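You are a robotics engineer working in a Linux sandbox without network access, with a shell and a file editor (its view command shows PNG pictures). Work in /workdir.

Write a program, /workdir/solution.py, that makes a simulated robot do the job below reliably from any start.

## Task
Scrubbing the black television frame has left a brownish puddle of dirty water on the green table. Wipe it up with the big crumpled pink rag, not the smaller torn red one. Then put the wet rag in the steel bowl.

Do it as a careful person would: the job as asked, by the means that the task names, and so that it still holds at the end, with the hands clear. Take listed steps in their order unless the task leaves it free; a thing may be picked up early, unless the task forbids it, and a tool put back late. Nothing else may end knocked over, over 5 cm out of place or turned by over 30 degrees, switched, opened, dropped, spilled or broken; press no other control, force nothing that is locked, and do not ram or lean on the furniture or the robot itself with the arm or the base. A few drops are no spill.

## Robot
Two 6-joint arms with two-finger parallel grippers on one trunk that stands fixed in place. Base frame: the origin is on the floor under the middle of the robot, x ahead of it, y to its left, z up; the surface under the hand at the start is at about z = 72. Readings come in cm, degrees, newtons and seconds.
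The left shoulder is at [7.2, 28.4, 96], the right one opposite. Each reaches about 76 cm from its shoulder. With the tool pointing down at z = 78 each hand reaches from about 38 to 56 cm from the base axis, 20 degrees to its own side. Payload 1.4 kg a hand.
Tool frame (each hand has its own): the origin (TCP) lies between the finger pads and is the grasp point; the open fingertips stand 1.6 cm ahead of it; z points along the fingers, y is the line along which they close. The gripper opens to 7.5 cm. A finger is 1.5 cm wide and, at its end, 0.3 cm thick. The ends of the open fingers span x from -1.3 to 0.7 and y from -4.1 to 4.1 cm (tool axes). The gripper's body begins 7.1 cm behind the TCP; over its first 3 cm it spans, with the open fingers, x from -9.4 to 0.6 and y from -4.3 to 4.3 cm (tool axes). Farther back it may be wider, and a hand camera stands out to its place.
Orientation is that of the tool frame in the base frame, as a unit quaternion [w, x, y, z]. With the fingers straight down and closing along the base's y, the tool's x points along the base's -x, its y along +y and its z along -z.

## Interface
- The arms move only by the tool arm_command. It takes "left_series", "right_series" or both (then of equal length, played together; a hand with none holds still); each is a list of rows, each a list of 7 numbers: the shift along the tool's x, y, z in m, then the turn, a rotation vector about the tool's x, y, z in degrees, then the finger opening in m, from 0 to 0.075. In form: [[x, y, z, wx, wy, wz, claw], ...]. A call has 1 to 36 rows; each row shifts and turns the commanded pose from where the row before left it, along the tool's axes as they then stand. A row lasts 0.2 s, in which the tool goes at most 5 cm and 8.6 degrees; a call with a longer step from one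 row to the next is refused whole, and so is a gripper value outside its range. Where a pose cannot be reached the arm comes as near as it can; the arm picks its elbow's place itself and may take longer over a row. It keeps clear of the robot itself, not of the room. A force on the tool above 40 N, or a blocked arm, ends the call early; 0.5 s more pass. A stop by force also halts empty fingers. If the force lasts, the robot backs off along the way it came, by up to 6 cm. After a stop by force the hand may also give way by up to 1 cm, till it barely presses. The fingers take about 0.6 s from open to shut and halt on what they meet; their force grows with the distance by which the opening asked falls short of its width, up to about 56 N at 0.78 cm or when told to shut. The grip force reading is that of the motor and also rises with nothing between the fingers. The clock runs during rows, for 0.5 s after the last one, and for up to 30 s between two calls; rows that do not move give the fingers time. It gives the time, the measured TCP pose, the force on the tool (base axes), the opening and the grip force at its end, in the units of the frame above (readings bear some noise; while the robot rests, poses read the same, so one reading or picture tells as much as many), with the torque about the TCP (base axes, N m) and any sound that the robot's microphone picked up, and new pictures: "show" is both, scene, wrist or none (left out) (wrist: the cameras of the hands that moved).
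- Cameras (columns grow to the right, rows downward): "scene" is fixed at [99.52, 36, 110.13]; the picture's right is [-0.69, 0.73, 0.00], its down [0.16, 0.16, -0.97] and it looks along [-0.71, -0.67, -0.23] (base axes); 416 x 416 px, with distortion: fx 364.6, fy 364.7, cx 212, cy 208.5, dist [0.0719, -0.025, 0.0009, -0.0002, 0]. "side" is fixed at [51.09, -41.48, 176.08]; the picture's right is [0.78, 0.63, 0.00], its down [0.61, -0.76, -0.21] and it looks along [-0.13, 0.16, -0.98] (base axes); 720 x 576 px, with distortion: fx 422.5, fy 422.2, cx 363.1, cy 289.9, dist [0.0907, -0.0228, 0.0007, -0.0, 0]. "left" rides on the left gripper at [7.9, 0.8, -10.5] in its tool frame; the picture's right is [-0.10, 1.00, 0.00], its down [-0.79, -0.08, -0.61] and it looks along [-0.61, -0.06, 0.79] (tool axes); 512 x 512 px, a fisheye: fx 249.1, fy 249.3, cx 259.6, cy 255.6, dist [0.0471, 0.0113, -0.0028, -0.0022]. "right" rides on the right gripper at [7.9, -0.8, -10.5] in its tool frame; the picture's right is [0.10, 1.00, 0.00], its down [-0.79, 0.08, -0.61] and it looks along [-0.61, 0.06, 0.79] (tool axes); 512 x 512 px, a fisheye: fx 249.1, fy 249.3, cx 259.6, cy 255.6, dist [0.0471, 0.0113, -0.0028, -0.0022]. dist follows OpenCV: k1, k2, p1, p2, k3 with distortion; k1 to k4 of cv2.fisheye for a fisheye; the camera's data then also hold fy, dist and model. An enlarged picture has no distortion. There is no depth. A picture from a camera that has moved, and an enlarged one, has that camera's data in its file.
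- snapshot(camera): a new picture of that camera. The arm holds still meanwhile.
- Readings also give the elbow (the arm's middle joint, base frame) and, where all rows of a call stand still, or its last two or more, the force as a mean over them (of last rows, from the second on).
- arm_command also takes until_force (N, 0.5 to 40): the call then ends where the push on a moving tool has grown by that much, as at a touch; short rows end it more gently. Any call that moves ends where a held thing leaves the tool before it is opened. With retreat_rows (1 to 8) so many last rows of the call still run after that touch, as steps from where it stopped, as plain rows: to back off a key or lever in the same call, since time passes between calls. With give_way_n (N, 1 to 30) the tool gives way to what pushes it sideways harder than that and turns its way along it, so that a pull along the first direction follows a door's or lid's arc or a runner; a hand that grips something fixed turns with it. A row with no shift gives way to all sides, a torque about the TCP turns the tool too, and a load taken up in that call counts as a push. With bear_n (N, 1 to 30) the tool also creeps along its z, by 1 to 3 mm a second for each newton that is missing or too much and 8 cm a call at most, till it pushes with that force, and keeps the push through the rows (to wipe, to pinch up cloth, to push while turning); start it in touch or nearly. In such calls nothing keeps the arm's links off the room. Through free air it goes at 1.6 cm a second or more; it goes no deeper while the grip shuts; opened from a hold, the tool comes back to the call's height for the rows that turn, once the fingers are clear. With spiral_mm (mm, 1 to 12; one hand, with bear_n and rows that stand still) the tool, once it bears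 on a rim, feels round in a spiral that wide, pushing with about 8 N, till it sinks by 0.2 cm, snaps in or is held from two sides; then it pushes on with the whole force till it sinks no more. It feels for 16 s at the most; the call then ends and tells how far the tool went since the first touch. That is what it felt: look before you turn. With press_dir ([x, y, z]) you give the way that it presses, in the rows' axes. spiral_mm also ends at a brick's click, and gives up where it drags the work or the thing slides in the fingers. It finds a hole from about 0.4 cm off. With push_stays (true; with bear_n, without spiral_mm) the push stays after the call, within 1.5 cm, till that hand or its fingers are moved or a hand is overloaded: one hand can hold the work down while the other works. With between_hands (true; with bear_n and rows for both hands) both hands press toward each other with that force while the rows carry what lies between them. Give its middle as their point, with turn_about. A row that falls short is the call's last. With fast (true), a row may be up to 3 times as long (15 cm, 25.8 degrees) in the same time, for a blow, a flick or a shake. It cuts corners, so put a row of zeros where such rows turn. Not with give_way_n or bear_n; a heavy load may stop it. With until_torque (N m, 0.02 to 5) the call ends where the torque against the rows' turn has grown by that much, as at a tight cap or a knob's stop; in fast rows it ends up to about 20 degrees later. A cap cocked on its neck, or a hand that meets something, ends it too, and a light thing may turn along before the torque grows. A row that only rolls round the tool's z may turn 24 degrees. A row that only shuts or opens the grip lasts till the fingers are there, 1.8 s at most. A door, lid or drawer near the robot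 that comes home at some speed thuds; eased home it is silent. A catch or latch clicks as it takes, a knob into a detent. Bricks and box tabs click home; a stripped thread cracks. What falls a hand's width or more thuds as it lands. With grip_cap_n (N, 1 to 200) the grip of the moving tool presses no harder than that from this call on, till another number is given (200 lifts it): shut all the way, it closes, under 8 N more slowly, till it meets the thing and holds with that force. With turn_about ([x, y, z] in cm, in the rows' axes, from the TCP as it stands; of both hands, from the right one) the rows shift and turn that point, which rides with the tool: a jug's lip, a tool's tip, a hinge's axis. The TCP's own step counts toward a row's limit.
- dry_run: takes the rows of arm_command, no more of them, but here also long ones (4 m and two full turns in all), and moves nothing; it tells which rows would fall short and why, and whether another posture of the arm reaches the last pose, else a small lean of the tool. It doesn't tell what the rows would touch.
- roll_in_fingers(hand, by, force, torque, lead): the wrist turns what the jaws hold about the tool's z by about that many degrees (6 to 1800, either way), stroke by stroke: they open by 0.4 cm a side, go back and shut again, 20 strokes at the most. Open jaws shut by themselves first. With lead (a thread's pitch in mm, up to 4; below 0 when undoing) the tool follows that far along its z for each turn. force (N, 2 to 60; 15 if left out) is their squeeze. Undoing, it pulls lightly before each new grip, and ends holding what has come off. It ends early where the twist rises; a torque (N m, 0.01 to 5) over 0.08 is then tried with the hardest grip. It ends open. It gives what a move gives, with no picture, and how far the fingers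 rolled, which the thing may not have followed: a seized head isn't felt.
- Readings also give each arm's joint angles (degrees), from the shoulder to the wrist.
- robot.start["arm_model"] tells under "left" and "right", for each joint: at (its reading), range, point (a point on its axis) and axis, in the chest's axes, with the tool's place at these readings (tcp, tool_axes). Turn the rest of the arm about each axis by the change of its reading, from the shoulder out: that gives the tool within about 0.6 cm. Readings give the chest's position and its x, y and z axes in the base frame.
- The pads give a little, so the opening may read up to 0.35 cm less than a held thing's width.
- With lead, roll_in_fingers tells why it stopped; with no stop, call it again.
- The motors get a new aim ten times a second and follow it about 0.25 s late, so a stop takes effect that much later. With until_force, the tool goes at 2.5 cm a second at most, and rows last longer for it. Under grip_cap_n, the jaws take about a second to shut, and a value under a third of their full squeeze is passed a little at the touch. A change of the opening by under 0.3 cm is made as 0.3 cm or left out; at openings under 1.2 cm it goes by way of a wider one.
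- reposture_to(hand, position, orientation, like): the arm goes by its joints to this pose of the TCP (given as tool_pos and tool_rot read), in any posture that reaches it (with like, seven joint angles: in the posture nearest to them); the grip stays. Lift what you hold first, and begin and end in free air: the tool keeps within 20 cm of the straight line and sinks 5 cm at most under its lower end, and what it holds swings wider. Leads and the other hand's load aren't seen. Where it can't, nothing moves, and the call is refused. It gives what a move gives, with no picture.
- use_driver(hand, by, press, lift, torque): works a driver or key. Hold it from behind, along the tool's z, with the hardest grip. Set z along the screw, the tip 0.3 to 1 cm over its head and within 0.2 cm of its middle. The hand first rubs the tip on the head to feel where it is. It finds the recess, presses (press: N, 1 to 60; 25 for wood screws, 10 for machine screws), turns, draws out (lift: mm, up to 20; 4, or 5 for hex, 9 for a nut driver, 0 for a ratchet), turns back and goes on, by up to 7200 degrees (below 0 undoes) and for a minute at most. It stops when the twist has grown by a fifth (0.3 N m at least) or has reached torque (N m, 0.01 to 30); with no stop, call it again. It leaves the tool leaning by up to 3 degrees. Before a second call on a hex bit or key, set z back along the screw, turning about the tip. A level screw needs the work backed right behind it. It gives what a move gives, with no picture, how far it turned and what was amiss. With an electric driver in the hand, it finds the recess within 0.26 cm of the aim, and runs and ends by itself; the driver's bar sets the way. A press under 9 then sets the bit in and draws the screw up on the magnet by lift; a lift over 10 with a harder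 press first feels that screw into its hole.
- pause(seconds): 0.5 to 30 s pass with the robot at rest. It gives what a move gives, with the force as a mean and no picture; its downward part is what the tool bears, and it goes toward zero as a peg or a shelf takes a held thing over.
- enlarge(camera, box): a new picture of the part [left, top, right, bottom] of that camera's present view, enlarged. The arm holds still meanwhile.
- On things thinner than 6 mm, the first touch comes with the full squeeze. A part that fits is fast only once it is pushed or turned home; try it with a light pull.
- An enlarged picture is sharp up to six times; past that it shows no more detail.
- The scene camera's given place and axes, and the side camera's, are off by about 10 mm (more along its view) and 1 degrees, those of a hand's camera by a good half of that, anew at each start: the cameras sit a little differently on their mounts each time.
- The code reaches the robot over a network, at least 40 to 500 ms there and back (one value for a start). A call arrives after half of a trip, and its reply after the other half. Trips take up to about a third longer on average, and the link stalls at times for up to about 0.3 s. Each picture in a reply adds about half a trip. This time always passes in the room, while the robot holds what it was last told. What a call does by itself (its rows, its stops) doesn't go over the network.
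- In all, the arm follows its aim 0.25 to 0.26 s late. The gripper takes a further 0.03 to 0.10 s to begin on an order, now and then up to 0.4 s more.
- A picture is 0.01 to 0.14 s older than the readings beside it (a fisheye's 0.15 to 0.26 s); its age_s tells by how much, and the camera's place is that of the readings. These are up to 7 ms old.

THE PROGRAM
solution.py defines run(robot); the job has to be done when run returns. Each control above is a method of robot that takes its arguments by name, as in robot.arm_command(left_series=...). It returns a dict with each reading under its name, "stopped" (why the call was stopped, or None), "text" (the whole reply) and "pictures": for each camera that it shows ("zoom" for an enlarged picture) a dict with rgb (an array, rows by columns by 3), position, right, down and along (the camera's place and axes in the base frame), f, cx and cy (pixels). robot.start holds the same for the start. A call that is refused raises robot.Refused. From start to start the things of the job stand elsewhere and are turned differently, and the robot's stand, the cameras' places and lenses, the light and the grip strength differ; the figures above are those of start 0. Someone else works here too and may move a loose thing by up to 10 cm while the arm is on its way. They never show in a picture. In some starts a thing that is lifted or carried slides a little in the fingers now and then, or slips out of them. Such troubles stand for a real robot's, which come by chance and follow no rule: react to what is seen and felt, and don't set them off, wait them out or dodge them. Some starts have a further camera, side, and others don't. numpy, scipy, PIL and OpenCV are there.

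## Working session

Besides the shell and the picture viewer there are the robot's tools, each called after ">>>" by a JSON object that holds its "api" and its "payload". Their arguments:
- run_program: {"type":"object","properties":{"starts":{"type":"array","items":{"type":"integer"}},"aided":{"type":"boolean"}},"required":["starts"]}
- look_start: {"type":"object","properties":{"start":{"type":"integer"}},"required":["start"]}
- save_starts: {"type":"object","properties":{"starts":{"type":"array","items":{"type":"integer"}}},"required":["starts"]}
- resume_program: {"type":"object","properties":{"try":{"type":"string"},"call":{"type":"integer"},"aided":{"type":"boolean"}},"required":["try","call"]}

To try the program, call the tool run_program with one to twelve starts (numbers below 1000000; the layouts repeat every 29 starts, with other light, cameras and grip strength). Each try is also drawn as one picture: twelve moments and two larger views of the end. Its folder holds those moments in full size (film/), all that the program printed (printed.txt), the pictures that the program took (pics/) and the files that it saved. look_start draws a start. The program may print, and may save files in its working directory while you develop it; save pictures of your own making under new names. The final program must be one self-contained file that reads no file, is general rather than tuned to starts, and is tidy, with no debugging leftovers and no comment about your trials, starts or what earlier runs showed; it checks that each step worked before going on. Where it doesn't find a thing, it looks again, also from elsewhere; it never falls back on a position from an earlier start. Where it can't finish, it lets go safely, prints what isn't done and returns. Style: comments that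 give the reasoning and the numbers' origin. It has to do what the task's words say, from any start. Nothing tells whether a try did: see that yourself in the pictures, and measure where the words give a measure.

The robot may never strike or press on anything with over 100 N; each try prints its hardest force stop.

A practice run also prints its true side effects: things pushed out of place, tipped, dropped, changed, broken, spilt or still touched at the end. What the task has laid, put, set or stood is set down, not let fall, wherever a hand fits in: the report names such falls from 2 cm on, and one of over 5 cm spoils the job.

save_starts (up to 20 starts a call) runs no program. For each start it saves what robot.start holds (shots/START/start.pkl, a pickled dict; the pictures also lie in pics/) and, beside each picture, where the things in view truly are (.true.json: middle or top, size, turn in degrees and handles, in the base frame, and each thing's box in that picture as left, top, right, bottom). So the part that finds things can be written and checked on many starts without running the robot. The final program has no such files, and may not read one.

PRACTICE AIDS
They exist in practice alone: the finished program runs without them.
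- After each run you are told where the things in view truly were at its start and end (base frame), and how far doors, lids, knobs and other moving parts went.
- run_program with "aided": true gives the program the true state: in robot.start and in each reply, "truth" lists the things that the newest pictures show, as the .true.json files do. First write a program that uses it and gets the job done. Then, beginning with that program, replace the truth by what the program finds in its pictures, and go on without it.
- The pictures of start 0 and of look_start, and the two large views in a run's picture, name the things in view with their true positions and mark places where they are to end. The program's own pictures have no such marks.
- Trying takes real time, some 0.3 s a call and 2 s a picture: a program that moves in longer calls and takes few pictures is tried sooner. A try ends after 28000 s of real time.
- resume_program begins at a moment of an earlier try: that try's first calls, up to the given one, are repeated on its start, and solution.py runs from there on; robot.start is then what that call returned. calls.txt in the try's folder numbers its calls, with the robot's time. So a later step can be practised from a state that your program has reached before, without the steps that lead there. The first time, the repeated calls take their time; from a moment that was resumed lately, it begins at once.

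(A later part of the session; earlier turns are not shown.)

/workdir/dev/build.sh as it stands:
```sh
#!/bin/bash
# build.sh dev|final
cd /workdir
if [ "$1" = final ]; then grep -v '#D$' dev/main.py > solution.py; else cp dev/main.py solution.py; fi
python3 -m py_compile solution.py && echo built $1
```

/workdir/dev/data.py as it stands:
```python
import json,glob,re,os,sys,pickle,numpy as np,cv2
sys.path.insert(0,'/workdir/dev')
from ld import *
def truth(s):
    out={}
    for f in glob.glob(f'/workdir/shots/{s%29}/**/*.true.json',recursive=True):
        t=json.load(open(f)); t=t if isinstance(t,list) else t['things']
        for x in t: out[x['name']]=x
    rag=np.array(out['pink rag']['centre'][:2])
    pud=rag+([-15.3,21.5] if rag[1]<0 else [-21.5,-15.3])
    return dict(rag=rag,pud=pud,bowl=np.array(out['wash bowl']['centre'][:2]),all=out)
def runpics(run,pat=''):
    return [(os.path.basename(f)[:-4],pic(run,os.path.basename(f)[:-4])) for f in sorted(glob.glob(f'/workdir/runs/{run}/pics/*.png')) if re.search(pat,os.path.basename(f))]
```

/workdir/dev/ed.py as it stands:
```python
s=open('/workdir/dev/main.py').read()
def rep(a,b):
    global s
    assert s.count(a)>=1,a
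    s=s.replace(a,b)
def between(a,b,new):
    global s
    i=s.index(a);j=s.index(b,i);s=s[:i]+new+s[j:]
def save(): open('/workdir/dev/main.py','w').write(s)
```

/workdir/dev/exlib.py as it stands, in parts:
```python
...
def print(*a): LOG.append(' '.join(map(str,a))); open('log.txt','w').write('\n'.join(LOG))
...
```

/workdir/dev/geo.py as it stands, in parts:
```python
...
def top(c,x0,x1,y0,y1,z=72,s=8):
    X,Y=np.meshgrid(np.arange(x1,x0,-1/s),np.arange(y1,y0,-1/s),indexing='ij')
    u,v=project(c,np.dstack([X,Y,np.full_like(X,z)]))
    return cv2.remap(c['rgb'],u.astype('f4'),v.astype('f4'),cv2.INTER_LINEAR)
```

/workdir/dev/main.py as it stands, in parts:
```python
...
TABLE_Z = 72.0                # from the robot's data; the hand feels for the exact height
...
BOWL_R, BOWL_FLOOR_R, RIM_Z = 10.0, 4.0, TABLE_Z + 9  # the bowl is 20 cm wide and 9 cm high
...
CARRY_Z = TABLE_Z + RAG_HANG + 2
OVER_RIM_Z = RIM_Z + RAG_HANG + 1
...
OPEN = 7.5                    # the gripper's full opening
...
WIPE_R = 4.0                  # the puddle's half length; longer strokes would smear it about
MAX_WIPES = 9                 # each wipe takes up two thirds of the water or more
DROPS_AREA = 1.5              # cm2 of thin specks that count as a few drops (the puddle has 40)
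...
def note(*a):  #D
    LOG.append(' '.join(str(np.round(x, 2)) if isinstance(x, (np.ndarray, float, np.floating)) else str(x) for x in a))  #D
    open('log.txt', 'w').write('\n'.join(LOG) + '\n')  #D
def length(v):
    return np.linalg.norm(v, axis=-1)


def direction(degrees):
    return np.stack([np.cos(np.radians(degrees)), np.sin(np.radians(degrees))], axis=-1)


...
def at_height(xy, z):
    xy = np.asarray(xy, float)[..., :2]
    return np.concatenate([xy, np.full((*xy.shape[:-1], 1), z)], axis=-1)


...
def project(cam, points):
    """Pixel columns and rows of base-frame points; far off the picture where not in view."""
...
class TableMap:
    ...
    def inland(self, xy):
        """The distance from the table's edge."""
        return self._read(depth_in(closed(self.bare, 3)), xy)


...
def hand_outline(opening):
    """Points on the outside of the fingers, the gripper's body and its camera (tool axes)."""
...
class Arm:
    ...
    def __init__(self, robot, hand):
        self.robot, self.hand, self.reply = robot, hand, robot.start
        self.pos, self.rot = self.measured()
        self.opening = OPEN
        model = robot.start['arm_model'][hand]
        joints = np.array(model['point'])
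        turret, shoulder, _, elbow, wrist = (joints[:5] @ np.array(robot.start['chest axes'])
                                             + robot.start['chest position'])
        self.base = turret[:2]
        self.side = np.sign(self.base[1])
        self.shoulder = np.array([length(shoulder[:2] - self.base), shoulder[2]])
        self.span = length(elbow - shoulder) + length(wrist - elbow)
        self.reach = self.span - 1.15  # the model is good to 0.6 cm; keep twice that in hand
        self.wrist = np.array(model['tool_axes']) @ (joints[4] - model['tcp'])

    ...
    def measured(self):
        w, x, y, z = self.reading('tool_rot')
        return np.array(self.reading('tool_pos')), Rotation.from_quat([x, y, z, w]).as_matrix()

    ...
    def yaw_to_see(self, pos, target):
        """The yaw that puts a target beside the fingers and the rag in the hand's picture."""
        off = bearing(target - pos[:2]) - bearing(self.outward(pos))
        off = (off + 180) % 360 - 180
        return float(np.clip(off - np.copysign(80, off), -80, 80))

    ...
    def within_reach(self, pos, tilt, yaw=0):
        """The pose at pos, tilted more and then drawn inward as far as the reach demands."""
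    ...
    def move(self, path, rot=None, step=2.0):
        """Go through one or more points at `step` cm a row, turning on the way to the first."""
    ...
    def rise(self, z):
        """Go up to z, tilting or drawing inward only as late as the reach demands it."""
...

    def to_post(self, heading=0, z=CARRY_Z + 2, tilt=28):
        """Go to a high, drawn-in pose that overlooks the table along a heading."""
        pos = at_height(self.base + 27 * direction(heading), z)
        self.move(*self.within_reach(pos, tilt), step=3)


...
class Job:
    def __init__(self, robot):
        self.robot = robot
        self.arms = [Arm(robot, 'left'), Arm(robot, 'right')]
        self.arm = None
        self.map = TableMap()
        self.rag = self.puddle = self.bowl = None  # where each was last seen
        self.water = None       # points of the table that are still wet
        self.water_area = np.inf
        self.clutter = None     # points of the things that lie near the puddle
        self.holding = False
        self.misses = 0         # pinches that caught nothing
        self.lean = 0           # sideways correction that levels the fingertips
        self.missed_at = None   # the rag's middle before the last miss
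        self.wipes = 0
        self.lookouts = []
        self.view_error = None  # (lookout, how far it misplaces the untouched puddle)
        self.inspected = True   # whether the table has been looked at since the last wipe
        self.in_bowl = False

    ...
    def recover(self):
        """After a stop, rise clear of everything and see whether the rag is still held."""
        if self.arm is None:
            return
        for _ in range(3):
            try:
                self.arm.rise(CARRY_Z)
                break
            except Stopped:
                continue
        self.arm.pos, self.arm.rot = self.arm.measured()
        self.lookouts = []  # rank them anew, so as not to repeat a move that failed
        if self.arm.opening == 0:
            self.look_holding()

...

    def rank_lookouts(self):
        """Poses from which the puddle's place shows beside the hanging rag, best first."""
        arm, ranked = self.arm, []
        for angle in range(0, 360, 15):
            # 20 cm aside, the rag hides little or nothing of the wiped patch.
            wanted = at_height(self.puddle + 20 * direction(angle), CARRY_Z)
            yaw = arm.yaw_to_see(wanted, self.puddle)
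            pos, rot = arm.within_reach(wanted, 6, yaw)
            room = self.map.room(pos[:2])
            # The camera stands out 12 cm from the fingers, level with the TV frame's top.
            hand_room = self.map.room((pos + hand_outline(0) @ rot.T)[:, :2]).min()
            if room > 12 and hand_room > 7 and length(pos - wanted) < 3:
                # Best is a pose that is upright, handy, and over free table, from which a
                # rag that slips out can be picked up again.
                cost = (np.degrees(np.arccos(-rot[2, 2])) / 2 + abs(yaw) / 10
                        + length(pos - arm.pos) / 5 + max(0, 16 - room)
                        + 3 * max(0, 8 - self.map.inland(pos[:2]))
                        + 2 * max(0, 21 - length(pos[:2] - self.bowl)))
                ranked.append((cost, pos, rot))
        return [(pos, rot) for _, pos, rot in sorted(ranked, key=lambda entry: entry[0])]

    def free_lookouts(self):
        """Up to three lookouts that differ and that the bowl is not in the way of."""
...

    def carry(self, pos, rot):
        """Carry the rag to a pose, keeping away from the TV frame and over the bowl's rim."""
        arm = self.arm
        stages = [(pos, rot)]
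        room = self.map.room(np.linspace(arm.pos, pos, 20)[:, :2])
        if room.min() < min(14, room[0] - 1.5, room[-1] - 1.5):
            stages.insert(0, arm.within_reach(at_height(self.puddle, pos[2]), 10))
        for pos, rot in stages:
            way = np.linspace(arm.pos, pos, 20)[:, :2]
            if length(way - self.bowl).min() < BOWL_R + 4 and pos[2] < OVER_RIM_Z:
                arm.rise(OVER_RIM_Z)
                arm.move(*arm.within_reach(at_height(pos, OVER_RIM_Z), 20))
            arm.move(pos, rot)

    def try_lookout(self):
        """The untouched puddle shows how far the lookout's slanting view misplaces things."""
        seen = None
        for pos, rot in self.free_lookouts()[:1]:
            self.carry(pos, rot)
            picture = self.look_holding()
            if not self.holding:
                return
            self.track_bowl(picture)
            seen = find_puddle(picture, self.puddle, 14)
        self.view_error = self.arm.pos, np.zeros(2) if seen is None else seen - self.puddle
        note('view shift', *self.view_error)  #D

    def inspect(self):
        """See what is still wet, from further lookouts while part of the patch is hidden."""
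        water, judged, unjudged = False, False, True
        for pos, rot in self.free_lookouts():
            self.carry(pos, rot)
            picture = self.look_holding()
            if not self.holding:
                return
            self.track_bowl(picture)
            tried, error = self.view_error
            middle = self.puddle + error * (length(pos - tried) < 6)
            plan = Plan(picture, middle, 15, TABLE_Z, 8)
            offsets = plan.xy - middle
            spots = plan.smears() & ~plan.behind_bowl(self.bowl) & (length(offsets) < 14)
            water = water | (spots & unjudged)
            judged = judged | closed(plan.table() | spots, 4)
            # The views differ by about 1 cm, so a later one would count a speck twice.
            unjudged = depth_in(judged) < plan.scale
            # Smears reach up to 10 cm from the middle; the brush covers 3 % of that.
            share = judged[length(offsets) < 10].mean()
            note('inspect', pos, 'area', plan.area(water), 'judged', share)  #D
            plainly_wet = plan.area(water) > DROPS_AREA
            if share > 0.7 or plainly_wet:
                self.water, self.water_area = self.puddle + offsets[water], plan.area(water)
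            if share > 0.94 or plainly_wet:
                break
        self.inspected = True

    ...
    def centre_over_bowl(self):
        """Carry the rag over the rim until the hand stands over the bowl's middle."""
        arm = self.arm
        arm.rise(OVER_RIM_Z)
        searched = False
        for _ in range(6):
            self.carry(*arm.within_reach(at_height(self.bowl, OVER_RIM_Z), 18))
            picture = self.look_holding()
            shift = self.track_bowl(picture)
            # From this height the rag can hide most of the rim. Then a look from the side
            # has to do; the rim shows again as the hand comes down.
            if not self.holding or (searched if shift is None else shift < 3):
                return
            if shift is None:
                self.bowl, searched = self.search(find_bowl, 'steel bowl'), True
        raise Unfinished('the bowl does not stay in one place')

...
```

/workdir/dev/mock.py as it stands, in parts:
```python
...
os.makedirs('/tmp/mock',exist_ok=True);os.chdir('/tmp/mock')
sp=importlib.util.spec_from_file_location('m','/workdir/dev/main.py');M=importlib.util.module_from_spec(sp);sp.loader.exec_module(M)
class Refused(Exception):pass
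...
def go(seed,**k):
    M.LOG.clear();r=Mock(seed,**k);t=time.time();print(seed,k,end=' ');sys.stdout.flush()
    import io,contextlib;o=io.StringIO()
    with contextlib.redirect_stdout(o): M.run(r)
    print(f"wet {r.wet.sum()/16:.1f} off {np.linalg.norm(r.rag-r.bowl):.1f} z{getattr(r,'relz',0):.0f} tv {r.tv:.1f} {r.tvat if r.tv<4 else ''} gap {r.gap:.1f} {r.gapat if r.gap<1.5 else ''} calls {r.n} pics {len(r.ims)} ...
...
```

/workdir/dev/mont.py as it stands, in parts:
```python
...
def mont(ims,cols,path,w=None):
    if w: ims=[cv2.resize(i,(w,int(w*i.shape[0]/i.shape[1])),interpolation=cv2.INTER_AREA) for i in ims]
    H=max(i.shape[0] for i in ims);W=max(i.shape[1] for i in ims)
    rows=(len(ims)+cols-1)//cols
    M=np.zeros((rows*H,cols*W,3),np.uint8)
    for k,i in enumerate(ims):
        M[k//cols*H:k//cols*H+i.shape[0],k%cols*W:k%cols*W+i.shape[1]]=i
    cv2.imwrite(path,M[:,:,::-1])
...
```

```bash
cd /workdir && cat > /tmp/x.py <<'EOF'
import sys
sys.path.insert(0,'/workdir/dev')
from mock import *
r=go(43,slide=30,side=False); print('\n'.join([l[:100] for l in M.LOG if l.startswith(('inspect','lookouts','wipe at','bowl','view'))][:30])); print(r.pud,r.bowl,truth(43)['bowl'])
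mont(r.ims[6:18],4,'/workdir/dev/m.png',300)
r=go(26,slide=8); L=[l[:100] for l in M.LOG]; i=max(k for k,l in enumerate(L) if l.startswith('inspect')); print('\n'.join(L[i:i+50])); print(r.pud,r.bowl,truth(26)['bowl'])
EOF
python3 /tmp/x.py
```

```text
43 {'slide': 30, 'side': False} wet 0.0 off 0.2 z77 tv 4.5  gap 2.5  calls 105 pics 40 t 350 [] Not done: the puddle is not wiped up.  w 9 
bowl [36.78 16.55] shift 9.73
bowl [36.82 16.33] shift 0.23
bowl [36.92 16.28] shift 0.11
lookouts 11 1
view shift [62.91 11.31 95.  ] [ 1.55 -0.94]
wipe at [53.41 28.13] extra 0
bowl [37.03 15.94] shift 0.36
wipe at [53.41 28.13] extra 0
bowl [36.84 16.17] shift 0.3
wipe at [53.41 28.13] extra 0
lookouts 11 1
inspect [62.91 11.31 95.  ] area 0.0 judged 0.61
wipe at [52.91 28.63] extra 0
bowl [37.02 15.89] shift 0.33
wipe at [52.91 28.63] extra 0
bowl [36.83 16.21] shift 0.37
wipe at [52.91 28.63] extra 0
lookouts 11 1
inspect [62.91 11.31 95.  ] area 0.0 judged 0.61
wipe at [52.91 28.63] extra 0
bowl [37.05 15.88] shift 0.39
wipe at [52.91 28.63] extra 0
bowl [36.82 16.16] shift 0.36
wipe at [52.91 28.63] extra 0
lookouts 11 1
inspect [62.91 11.31 95.  ] area 0.0 judged 0.61
wipe at [52.91 28.63] extra 0
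bowl [37.03 15.9 ] shift 0.33
wipe at [52.91 28.63] extra 0
bowl [36.83 16.21] shift 0.37
[52.6 28.6] [36.33073162 16.28555046] [34.9  7.4]
26 {'slide': 8} wet 0.0 off 8.6 z77 tv 5.6  gap -2.4 (array([ 8.,  3., 77.]), 108) calls 97 pics 60 t 258 [] Giving up: the fingers get no hold on the rag. Not done: the rag is not in the bowl.  w 2 SEARCH
inspect [ 44.51 -46.44  95.  ] area 0.0 judged 0.97
  r t 96.8 cmd [ 44.51 -46.44 103.  ] tilt 16.0 off [0.  0.  0.3] F 0 w 0.3 0 
  r t 100.8 cmd [ 31.26 -19.11 103.  ] tilt 18.0 off [-0.   0.   0.3] F 0 w 0.3 0 
holding 0.94
   rim 0.43 [ 28.32 -19.26] 10.05
   rim 0.49 [ 28.34 -19.25] 10.05
bowl [ 28.34 -19.25] shift 2.92
posture 8 0 0
  r t 103.2 cmd [ 28.34 -19.25  92.  ] tilt 8.0 off [-0.   0.   0.3] F 0 w 0.3 0 
   rim 0.68 [ 29.75 -20.22] 9.99
bowl [ 29.75 -20.22] shift 1.71
posture 8 0 0
  r t 105.4 cmd [ 29.75 -20.22  84.  ] tilt 8.0 off [-0.   0.   0.3] F 0 w 0.3 0 
   rim 0.63 [ 30.65 -20.62] 10.12
bowl [ 30.65 -20.62] shift 0.98
posture 8 0 0
  r t 107.6 cmd [ 30.65 -20.62  77.  ] tilt 8.0 off [-0.   0.   0.3] F 0 w 0.3 0 
  r t 109.0 cmd [ 30.65 -20.62  77.  ] tilt 8.0 off [-0.   0.   0.3] F 0 w 5.0 0 
  r t 111.6 cmd [ 30.65 -20.62  95.  ] tilt 8.0 off [-0.   0.   0.3] F 0 w 5.0 0 
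   rim 0.64 [ 20.43 -22.18] 10.55
bowl [ 20.43 -22.18] shift 10.33
  r t 114.0 cmd [ 20.43 -22.18  95.  ] tilt 10.0 off [-0.   0.   0.3] F 0 w 5.0 0 
   rim 0.76 [ 20.74 -22.13] 9.68
bowl [ 20.74 -22.13] shift 0.31
in bowl 0.0 outside 0.0
  r t 116.0 cmd [ 28.07 -18.21  87.  ] tilt 36.0 off [-0.   0.   0.3] F 0 w 2.0 0 
   rim 0.47 [ 20.23 -22.23] 10.47
   rim 0.49 [ 20.2  -22.25] 10.49
bowl [ 20.2  -22.25] shift 0.55
SEARCH pink rag
  r t 118.2 cmd [ 28.07 -18.21  97.  ] tilt 36.0 off [-0.   0.   0.3] F 0 w 2.0 0 
  r t 120.0 cmd [ 33.03 -30.    97.  ] tilt 28.0 off [-0.  -0.   0.3] F 0 w 2.0 0 
  r t 122.2 cmd [ 29.41 -16.5   97.  ] tilt 28.0 off [-0.   0.   0.3] F 0 w 2.0 0 
  r t 124.4 cmd [19.53 -6.62 97.  ] tilt 28.0 off [-0.  -0.   0.3] F 0 w 2.0 0 
  r t 128.2 cmd [ 29.41 -43.5   97.  ] tilt 28.0 off [-0.   0.   0.3] F 0 w 2.0 0 
  r t 130.4 cmd [ 33.03 -30.    97.  ] tilt 28.0 off [-0.   0.   0.3] F 0 w 2.0 0 
  r t 133.6 cmd [ 39.38 -48.57  87.  ] tilt 36.0 off [-0.   0.   0.3] F 0 w 2.0 0 
SEARCH pink rag
  r t 135.8 cmd [ 39.38 -48.57  97.  ] tilt 36.0 off [-0.   0.   0.3] F 0 w 2.0 0 
  r t 138.0 cmd [ 33.03 -30.    97.  ] tilt 28.0 off [-0.  -0.   0.3] F 0 w 2.0 0 
  r t 140.2 cmd [ 29.41 -16.5   97.  ] tilt 28.0 off [-0.  -0.   0.3] F 0 w 2.0 0 
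  r t 142.4 cmd [19.53 -6.62 97.  ] tilt 28.0 off [-0.  -0.   0.3] F 0 w 2.0 0 
  r t 146.2 cmd [ 29.41 -43.5   97.  ] tilt 28.0 off [-0.   0.   0.3] F 0 w 2.0 0 
  r t 148.4 cmd [ 33.03 -30.    97.  ] tilt 28.0 off [-0.   0.   0.3] F 0 w 2.0 0 
  r t 151.6 cmd [ 39.38 -48.57  87.  ] tilt 36.0 off [-0.   0.   0.3] F 0 w 2.0 0 
SEARCH pink rag
  r t 153.8 cmd [ 39.38 -48.57  97.  ] tilt 36.0 off [-0.   0.   0.3] F 0 w 2.0 0 
  r t 156.0 cmd [ 33.03 -30.    97.  ] tilt 28.0 off [-0.  -0.   0.3] F 0 w 2.0 0 
  r t 158.2 cmd [ 29.41 -16.5   97.  ] tilt 28.0 off [-0.  -0.   0.3] F 0 w 2.0 0 
  r t 160.4 cmd [19.53 -6.62 97.  ] tilt 28.0 off [-0.  -0.   0.3] F 0 w 2.0 0 
[ 46.2 -27.8] [ 22.7072057 -23.8765437] [ 31.3 -21.2]
```

View /workdir/dev/m.png

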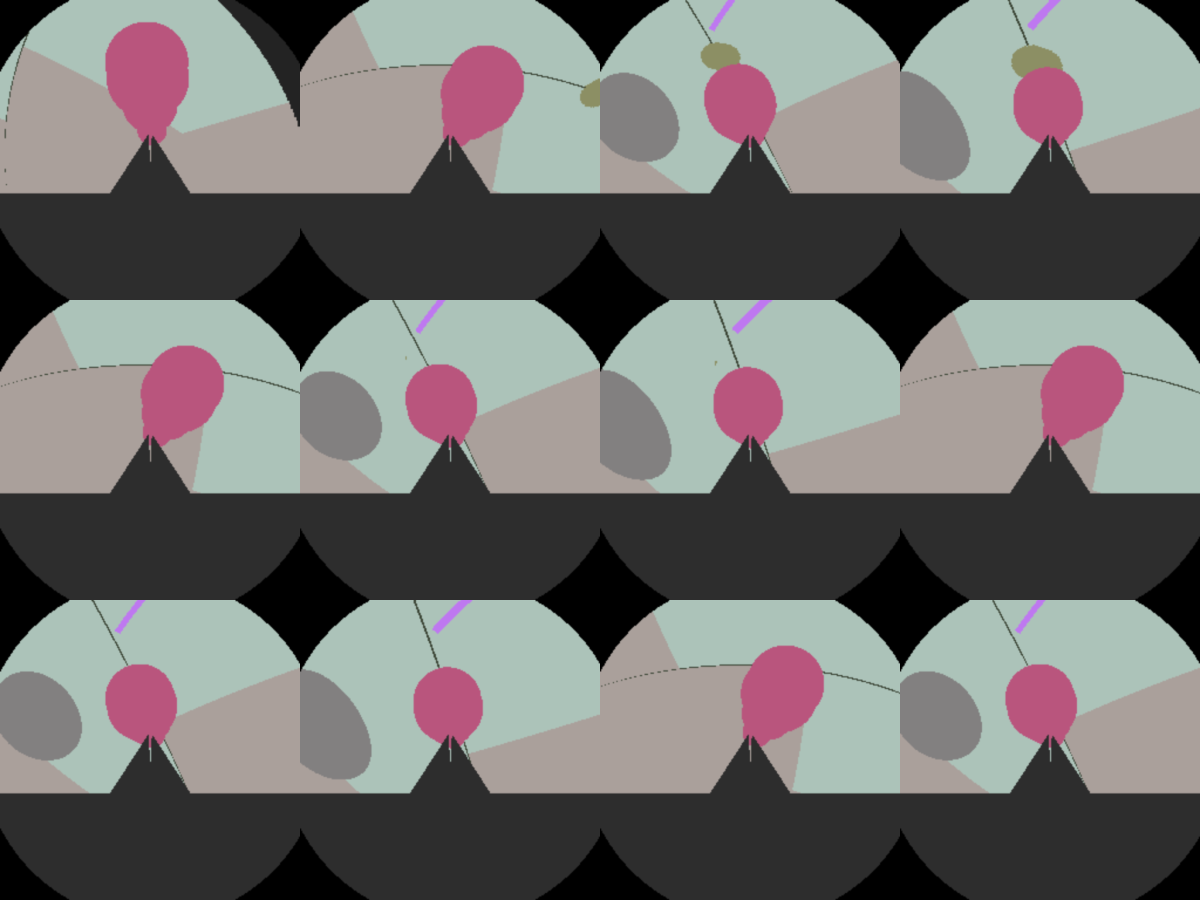

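```bash
cd /workdir/dev && grep -n "lookouts" main.py && python3 - <<'EOF'
from ed import *
between("    def rank_lookouts(self):","    def carry(self, pos, rot):",'''    def lookouts(self):
        """Up to three poses that show the puddle's place beside the hanging rag, best first."""
        arm, ranked = self.arm, []
        usual = arm.pos if self.view_error is None else self.view_error[0]
        patch = at_height(self.puddle + 9 * direction(np.arange(0, 360, 15)), TABLE_Z)
        # 20 cm aside, the rag hides little or nothing of the wiped patch.
        for place in self.puddle + 20 * direction(np.arange(0, 360, 15)):
            to_bowl = length(place - self.bowl)
            wanted = at_height(place, CARRY_Z if to_bowl > BOWL_R + 6 else OVER_RIM_Z)
            yaw = arm.yaw_to_see(wanted, self.puddle)
            pos, rot = arm.within_reach(wanted, 6, yaw)
            room = self.map.room(pos[:2])
            # The camera stands out 12 cm from the fingers, level with the TV frame's top.
            hand_room = self.map.room((pos + hand_outline(0) @ rot.T)[:, :2]).min()
            if room > 12 and hand_room > 7 and length(pos - wanted) < 3:
                # Best is a pose that shows the whole patch, is upright and handy, and lies
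                # over free table, from which a rag that slips out can be picked up again.
                cost = (40 * (1 - arm.would_see(patch, pos, rot).mean())
                        + np.degrees(np.arccos(-rot[2, 2])) / 2 + abs(yaw) / 10
                        + length(pos - usual) / 5 + max(0, 16 - room)
                        + 3 * max(0, 8 - self.map.inland(pos[:2]))
                        + 2 * np.clip(21 - to_bowl, 0, 8))
                ranked.append((cost, pos, rot))
        chosen = []
        for _, pos, rot in sorted(ranked, key=lambda entry: entry[0]):
            if all(length((pos - other)[:2]) > 12 for other, _ in chosen):
                chosen.append((pos, rot))
        note('lookouts', len(ranked), len(chosen))  #D
        return chosen[:3]

''')
rep("self.free_lookouts()","self.lookouts()")
rep("        self.lookouts = []\n        self.view_error","        self.view_error")
rep("        self.lookouts = []  # rank them anew, so as not to repeat a move that failed\n","")
rep("""            for pos, rot in self.lookouts()[:1]:  # a lookout lies over free table
                self.carry(pos, rot)
""","""            for pos, rot in self.lookouts():
                if pos[2] < OVER_RIM_Z:  # these lie over free table
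                    self.carry(pos, rot)
                    break
""")
rep('''    def to_post(self, heading=0''','''    def would_see(self, points, pos, rot):
        """Which points the hand's camera would have in view, were the hand in that pose."""
        cam = self.robot.start['pictures'][self.hand]
        start_pos, start_rot = self.start_pose
        u, v = project(cam, start_pos + (points - pos) @ rot @ start_rot.T)
        rows, cols = np.shape(cam['rgb'])[:2]
        return (u > 0) & (u < cols) & (v > 0) & (v < 0.6 * rows)  # the gripper fills the rest

    def to_post(self, heading=0''')
rep("""        self.pos, self.rot = self.measured()
        self.opening = OPEN
""","""        self.pos, self.rot = self.start_pose = self.measured()
        self.opening = OPEN
""")
save()
EOF
cd /workdir; grep -n "self.pos\[.*\] [-+]\?=" dev/main.py; cat > dev/lk.py <<'EOF'
import sys
sys.path.insert(0,'/workdir/dev')
from mock import *
src=open('/workdir/dev/main.py').read().replace('share > 0.94 or','share > 1.94 or').replace('MAX_WIPES = 9','MAX_WIPES = 2')
exec(compile(src,'m','exec'),M.__dict__)
for a in sys.argv[1:]:
    a=a.split(',');r=go(int(a[0]),**{x.split('=')[0]:eval(x.split('=')[1]) for x in a[1:]})
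    print('    ',[l for l in M.LOG if l.startswith('lookouts')][:1],[(np.round(np.array(l.split('[')[1].split(']')[0].split(),float)-[*r.pud,0]).astype(int).tolist(),l.split()[-1]) for l in M.LOG if l.startswith('inspect')][-4:])
EOF
(for g in "0 1 2 3 4 5 6 7 8 9 10 11 12 13 14 43,slide=30,side=False" "15 16 17 18 19 20 21 22 23 24 25 26 27 28"; do timeout 560 python3 dev/lk.py $g > "/tmp/lk_${g%% *}.txt" 2>&1 & done; wait); cat /tmp/lk_0.txt /tmp/lk_15.txt
```

```text
536:        self.lookouts = []
592:        self.lookouts = []  # rank them anew, so as not to repeat a move that failed
847:    def rank_lookouts(self):
868:    def free_lookouts(self):
869:        """Up to three lookouts that differ and that the bowl is not in the way of."""
870:        self.lookouts = self.lookouts or self.rank_lookouts()
872:        for pos, rot in self.lookouts:
876:        note('lookouts', len(self.lookouts), len(chosen))  #D
896:        for pos, rot in self.free_lookouts()[:1]:
907:        """See what is still wet, from further lookouts while part of the patch is hidden."""
909:        for pos, rot in self.free_lookouts():
1099:            for pos, rot in self.free_lookouts()[:1]:  # a lookout lies over free table
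0 {} wet 0.0 off 0.1 z77 tv 6.2  gap 3.0  calls 43 pics 20 t 124 []  w 2 
     ['lookouts 14 4'] [([0, -20, 95], '0.97'), ([0, -20, 95], '0.97'), ([-10, 17, 103], '0.97'), ([-14, -14, 95], '0.98')]
1 {} wet 0.6 off 0.2 z77 tv 6.2  gap 2.9  calls 45 pics 22 t 127 []  w 2 
     ['lookouts 16 5'] [([-19, 5, 95], '0.98'), ([6, -19, 95], '0.97'), ([-17, -10, 95], '0.98'), ([-19, 5, 95], '0.98')]
2 {} wet 0.0 off 0.2 z77 tv 9.7  gap 3.0  calls 46 pics 20 t 123 []  w 2 
     ['lookouts 15 4'] [([0, -20, 95], '0.97'), ([0, -20, 95], '0.97'), ([-19, -5, 95], '0.97'), ([-5, 19, 95], '0.97')]
3 {} wet 2.9 off 0.5 z77 tv 7.5  gap 2.9  calls 41 pics 21 t 120 [] Not done: the puddle is not wiped up.  w 2 SEARCH
     ['lookouts 13 5'] [([-1, -21, 95], '0.97'), ([-1, -21, 95], '0.97')]
4 {} wet 0.0 off 0.2 z77 tv 8.4  gap 2.7  calls 41 pics 20 t 115 []  w 2 
     ['lookouts 16 4'] [([0, -20, 95], '0.97'), ([0, -20, 95], '0.97'), ([-17, -10, 95], '0.98'), ([-17, 10, 103], '0.98')]
5 {} wet 0.0 off 0.4 z77 tv 8.8  gap 2.8  calls 44 pics 20 t 124 []  w 2 
     ['lookouts 14 4'] [([0, -20, 95], '0.97'), ([0, -20, 95], '0.97'), ([0, 20, 95], '0.98'), ([-15, -14, 95], '0.98')]
6 {} wet 0.2 off 0.8 z77 tv 8.5  gap 2.4  calls 32 pics 17 t 84 []  w 1 
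     ['lookouts 15 4'] [([1, -20, 95], '0.97'), ([-17, -10, 95], '1.0'), ([-17, 10, 103], '1.0')]
7 {} wet 0.4 off 0.1 z77 tv 9.2  gap 3.0  calls 46 pics 22 t 136 []  w 2 
     ['lookouts 15 4'] [([-17, -10, 95], '0.98'), ([-5, 19, 95], '0.97'), ([0, -20, 95], '0.97'), ([-17, -10, 95], '0.98')]
8 {} wet 0.0 off 0.7 z77 tv 6.8  gap 1.2 (array([  4., -16.,  74.]), 47) calls 39 pics 20 t 112 []  w 2 
     ['lookouts 15 5'] [([5, -19, 95], '0.97'), ([5, -19, 95], '0.97'), ([-10, -17, 95], '0.99'), ([-14, 15, 103], '1.0')]
9 {} wet 0.0 off 0.3 z77 tv 8.0  gap 1.6  calls 46 pics 21 t 135 []  w 2 
     ['lookouts 15 4'] [([0, 20, 95], '0.99'), ([5, -19, 95], '0.97'), ([0, 20, 95], '0.99'), ([-10, -17, 95], '0.99')]
10 {} wet 0.0 off 0.5 z77 tv 7.0  gap 1.5  calls 45 pics 20 t 124 []  w 2 
     ['lookouts 15 5'] [([0, -20, 95], '0.97'), ([0, -20, 95], '0.97'), ([-14, 15, 103], '0.99'), ([-14, -14, 95], '0.99')]
11 {} wet 0.1 off 0.3 z77 tv 10.2  gap 2.9  calls 33 pics 17 t 91 []  w 1 
     ['lookouts 16 4'] [([-19, -5, 95], '0.97'), ([1, -20, 95], '0.99'), ([-17, 10, 103], '0.99')]
12 {} wet 0.3 off 0.1 z77 tv 4.6  gap 3.0  calls 33 pics 17 t 87 []  w 1 
     ['lookouts 16 5'] [([6, -19, 95], '0.97'), ([6, 19, 95], '0.97'), ([-10, 17, 103], '0.98')]
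13 {} wet 3.9 off 0.9 z77 tv 9.9  gap 2.3  calls 46 pics 21 t 124 [] Not done: the puddle is not wiped up.  w 2 SEARCH
     ['lookouts 13 4'] [([-6, -20, 95], '0.97'), ([-6, -20, 95], '0.97')]
14 {} wet 0.0 off 0.4 z77 tv 4.0 (array([16., 12., 81.]), 55, 17) gap 2.8  calls 34 pics 17 t 90 []  w 1 
     ['lookouts 12 4'] [([0, -20, 95], '0.93'), ([-14, -14, 103], '1.0'), ([-20, 0, 95], '1.0')]
43 {'slide': 30, 'side': False} wet 0.2 off 0.2 z77 tv 4.5  gap 2.5  calls 36 pics 18 t 93 []  w 1 
     ['lookouts 11 4'] [([-20, 0, 103], '0.96'), ([0, -20, 95], '0.96'), ([-14, -14, 103], '0.97')]
15 {} wet 0.0 off 0.7 z77 tv 7.8  gap 2.0  calls 46 pics 20 t 125 []  w 2 
     ['lookouts 15 4'] [([0, -19, 95], '0.97'), ([0, -19, 95], '0.97'), ([-14, -14, 95], '0.98'), ([-5, 20, 95], '0.98')]
16 {} wet 0.2 off 0.2 z77 tv 8.9  gap 2.9  calls 44 pics 22 t 123 []  w 2 
     ['lookouts 16 4'] [([-14, 14, 103], '0.98'), ([0, -20, 95], '0.97'), ([-17, -10, 95], '0.98'), ([-14, 14, 103], '0.98')]
17 {} wet 0.0 off 0.5 z77 tv 9.9  gap 2.7  calls 46 pics 22 t 136 []  w 2 
     ['lookouts 15 4'] [([-17, 10, 103], '0.99'), ([-19, -5, 95], '0.96'), ([0, -20, 95], '0.99'), ([-17, 10, 103], '0.99')]
18 {} wet 0.0 off 0.3 z77 tv 8.6  gap 2.9  calls 42 pics 20 t 122 []  w 2 
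     ['lookouts 14 4'] [([0, -20, 95], '0.97'), ([0, -20, 95], '0.97'), ([0, 20, 95], '0.98'), ([-18, -10, 95], '0.99')]
19 {} wet 0.4 off 0.2 z77 tv 6.4  gap 3.0  calls 44 pics 22 t 125 []  w 2 
     ['lookouts 16 4'] [([-14, 14, 103], '0.98'), ([6, -19, 95], '0.97'), ([-17, -10, 95], '0.98'), ([-14, 14, 103], '0.98')]
20 {} wet 0.0 off 0.2 z77 tv 11.1  gap 3.0  calls 33 pics 17 t 89 []  w 1 
     ['lookouts 16 5'] [([1, -20, 95], '0.97'), ([-17, -10, 95], '0.98'), ([-9, 18, 95], '0.99')]
21 {} wet 0.0 off 0.4 z77 tv 10.5  gap 2.7  calls 34 pics 17 t 95 []  w 1 
     ['lookouts 16 4'] [([-19, -5, 95], '0.97'), ([1, -20, 95], '0.98'), ([-4, 19, 95], '0.99')]
22 {} wet 0.0 off 0.6 z77 tv 2.5 (array([ 8., 12., 87.]), 27, 16) gap 2.6  calls 34 pics 20 t 96 []  w 1 SEARCH
     ['lookouts 14 5'] [([5, -19, 95], '0.97'), ([-14, -14, 103], '1.0'), ([-20, 1, 95], '1.0')]
23 {} wet 0.0 off 0.2 z77 tv 9.4  gap 2.9  calls 44 pics 20 t 126 []  w 2 
     ['lookouts 16 4'] [([-19, -5, 95], '0.96'), ([-19, -5, 95], '0.96'), ([0, -20, 95], '0.98'), ([-17, 10, 103], '0.98')]
24 {} wet 0.0 off 0.6 z77 tv 9.0  gap 2.0  calls 38 pics 20 t 113 []  w 2 
     ['lookouts 15 4'] [([5, -20, 95], '0.96'), ([5, -20, 95], '0.96'), ([-17, -10, 95], '0.97'), ([-19, 5, 103], '0.98')]
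25 {} wet 0.0 off 0.2 z77 tv 8.5  gap 2.9  calls 43 pics 20 t 124 []  w 2 
     ['lookouts 14 5'] [([5, -19, 95], '0.97'), ([5, -19, 95], '0.97'), ([0, 20, 95], '0.97'), ([-10, -17, 95], '0.98')]
26 {} wet 0.0 off 0.9 z77 tv 5.6  gap 1.7  calls 44 pics 21 t 124 []  w 2 
     ['lookouts 14 5'] [([-2, -19, 95], '0.97'), ([-2, -19, 95], '0.97'), ([-16, -13, 95], '0.98'), ([-2, 21, 95], '1.0')]
27 {} wet 1.0 off 0.4 z77 tv 7.1  gap 2.8  calls 44 pics 22 t 123 []  w 2 
     ['lookouts 16 4'] [([-14, 14, 103], '0.99'), ([0, -20, 95], '0.97'), ([-17, -10, 95], '0.99'), ([-14, 14, 103], '0.99')]
28 {} wet 0.2 off 0.4 z77 tv 7.8  gap 2.2  calls 32 pics 17 t 86 []  w 1 
     ['lookouts 15 4'] [([5, -19, 95], '0.97'), ([-17, -9, 95], '0.98'), ([-19, 6, 103], '0.98')]
```

```bash
cd /workdir/dev && python3 - <<'EOF'
from ed import *
rep("""            if length(way - self.bowl).min() < BOWL_R + 4 and pos[2] < OVER_RIM_Z:
                arm.rise(OVER_RIM_Z)
                arm.move(*arm.within_reach(at_height(pos, OVER_RIM_Z), 20))
""","""            if length(way - self.bowl).min() < BOWL_R + 4:
                arm.rise(OVER_RIM_Z)
                if pos[2] < OVER_RIM_Z:
                    arm.move(*arm.within_reach(at_height(pos, OVER_RIM_Z), 20))
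""")
rep("""        arm.rise(OVER_RIM_Z)
        searched = False
""","""        searched = False
""")
save()
EOF
cd /workdir; (timeout 560 python3 dev/mock.py 0 1 14 22 26 15 17 27 43,slide=30,side=False 3,slip=20 > /tmp/a.txt 2>&1 &
timeout 560 python3 dev/mock.py 5,miss=2 7,side=False 9,blind=True 14,slip=45 22,slide=25 11,slip=70 24,slide=12 5,miss=20 > /tmp/b.txt 2>&1 & wait); cat /tmp/a.txt /tmp/b.txt; dev/build.sh dev
```

```text
0 {} wet 0.0 off 0.1 z77 tv 6.2  gap 3.0  calls 40 pics 18 t 114 []  w 2 
1 {} wet 0.4 off 0.1 z77 tv 6.2  gap 2.9  calls 50 pics 21 t 143 []  w 3 
14 {} wet 0.0 off 0.4 z77 tv 4.0 (array([16., 12., 81.]), 55, 17) gap 2.8  calls 32 pics 16 t 83 []  w 1 
22 {} wet 0.0 off 0.6 z77 tv 2.5 (array([ 8., 12., 87.]), 27, 16) gap 2.6  calls 32 pics 18 t 88 []  w 1 SEARCH
26 {} wet 0.0 off 0.9 z77 tv 5.6  gap 1.7  calls 40 pics 19 t 114 []  w 2 
15 {} wet 0.0 off 0.7 z77 tv 7.8  gap 2.0  calls 42 pics 18 t 115 []  w 2 
17 {} wet 1.0 off 0.5 z77 tv 10.3  gap 2.7  calls 82 pics 30 t 261 []  w 6 
27 {} wet 1.0 off 0.4 z77 tv 7.1  gap 2.8  calls 67 pics 27 t 202 []  w 5 
43 {'slide': 30, 'side': False} wet 0.2 off 0.2 z77 tv 4.5  gap 2.5  calls 35 pics 16 t 88 []  w 1 
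3 {'slip': 20} wet 0.2 off 1.0 z77 tv 7.5  gap 2.1  calls 54 pics 27 t 156 []  w 3 
5 {'miss': 2} wet 0.0 off 0.4 z77 tv 3.3 (array([ 16., -17.,  79.]), 23, 43) gap 2.8  calls 59 pics 21 t 139 []  w 2 
7 {'side': False} wet 0.8 off 0.1 z77 tv 9.2  gap 3.0  calls 62 pics 24 t 185 []  w 4 
9 {'blind': True} wet 0.2 off 0.3 z77 tv 8.0  gap 1.6  calls 34 pics 18 t 86 []  w 1 SEARCH
14 {'slip': 45} wet 0.0 off 0.4 z77 tv 4.0 (array([16., 12., 81.]), 55, 17) gap 2.6  calls 44 pics 22 t 107 []  w 1 
22 {'slide': 25} wet 0.0 off 0.5 z77 tv 2.5 (array([ 8., 12., 87.]), 27, 15) gap 2.7  calls 32 pics 16 t 83 []  w 1 
11 {'slip': 70} wet 0.1 off 0.3 z77 tv 10.2  gap 2.7  calls 40 pics 19 t 102 []  w 1 
24 {'slide': 12} wet 0.0 off 0.5 z77 tv 9.0  gap 1.9  calls 41 pics 21 t 118 []  w 2 
5 {'miss': 20} wet 39.2 off 42.9 z0 tv 2.4 (array([ 14., -15.,  79.]), 23, 86) gap 9.1  calls 68 pics 14 t 104 [] Giving up: the fingers get no hold on the rag. Not done: the puddle is not wiped up. Not done: the rag is not in the bowl.  w 0 SEARCH
built dev
```

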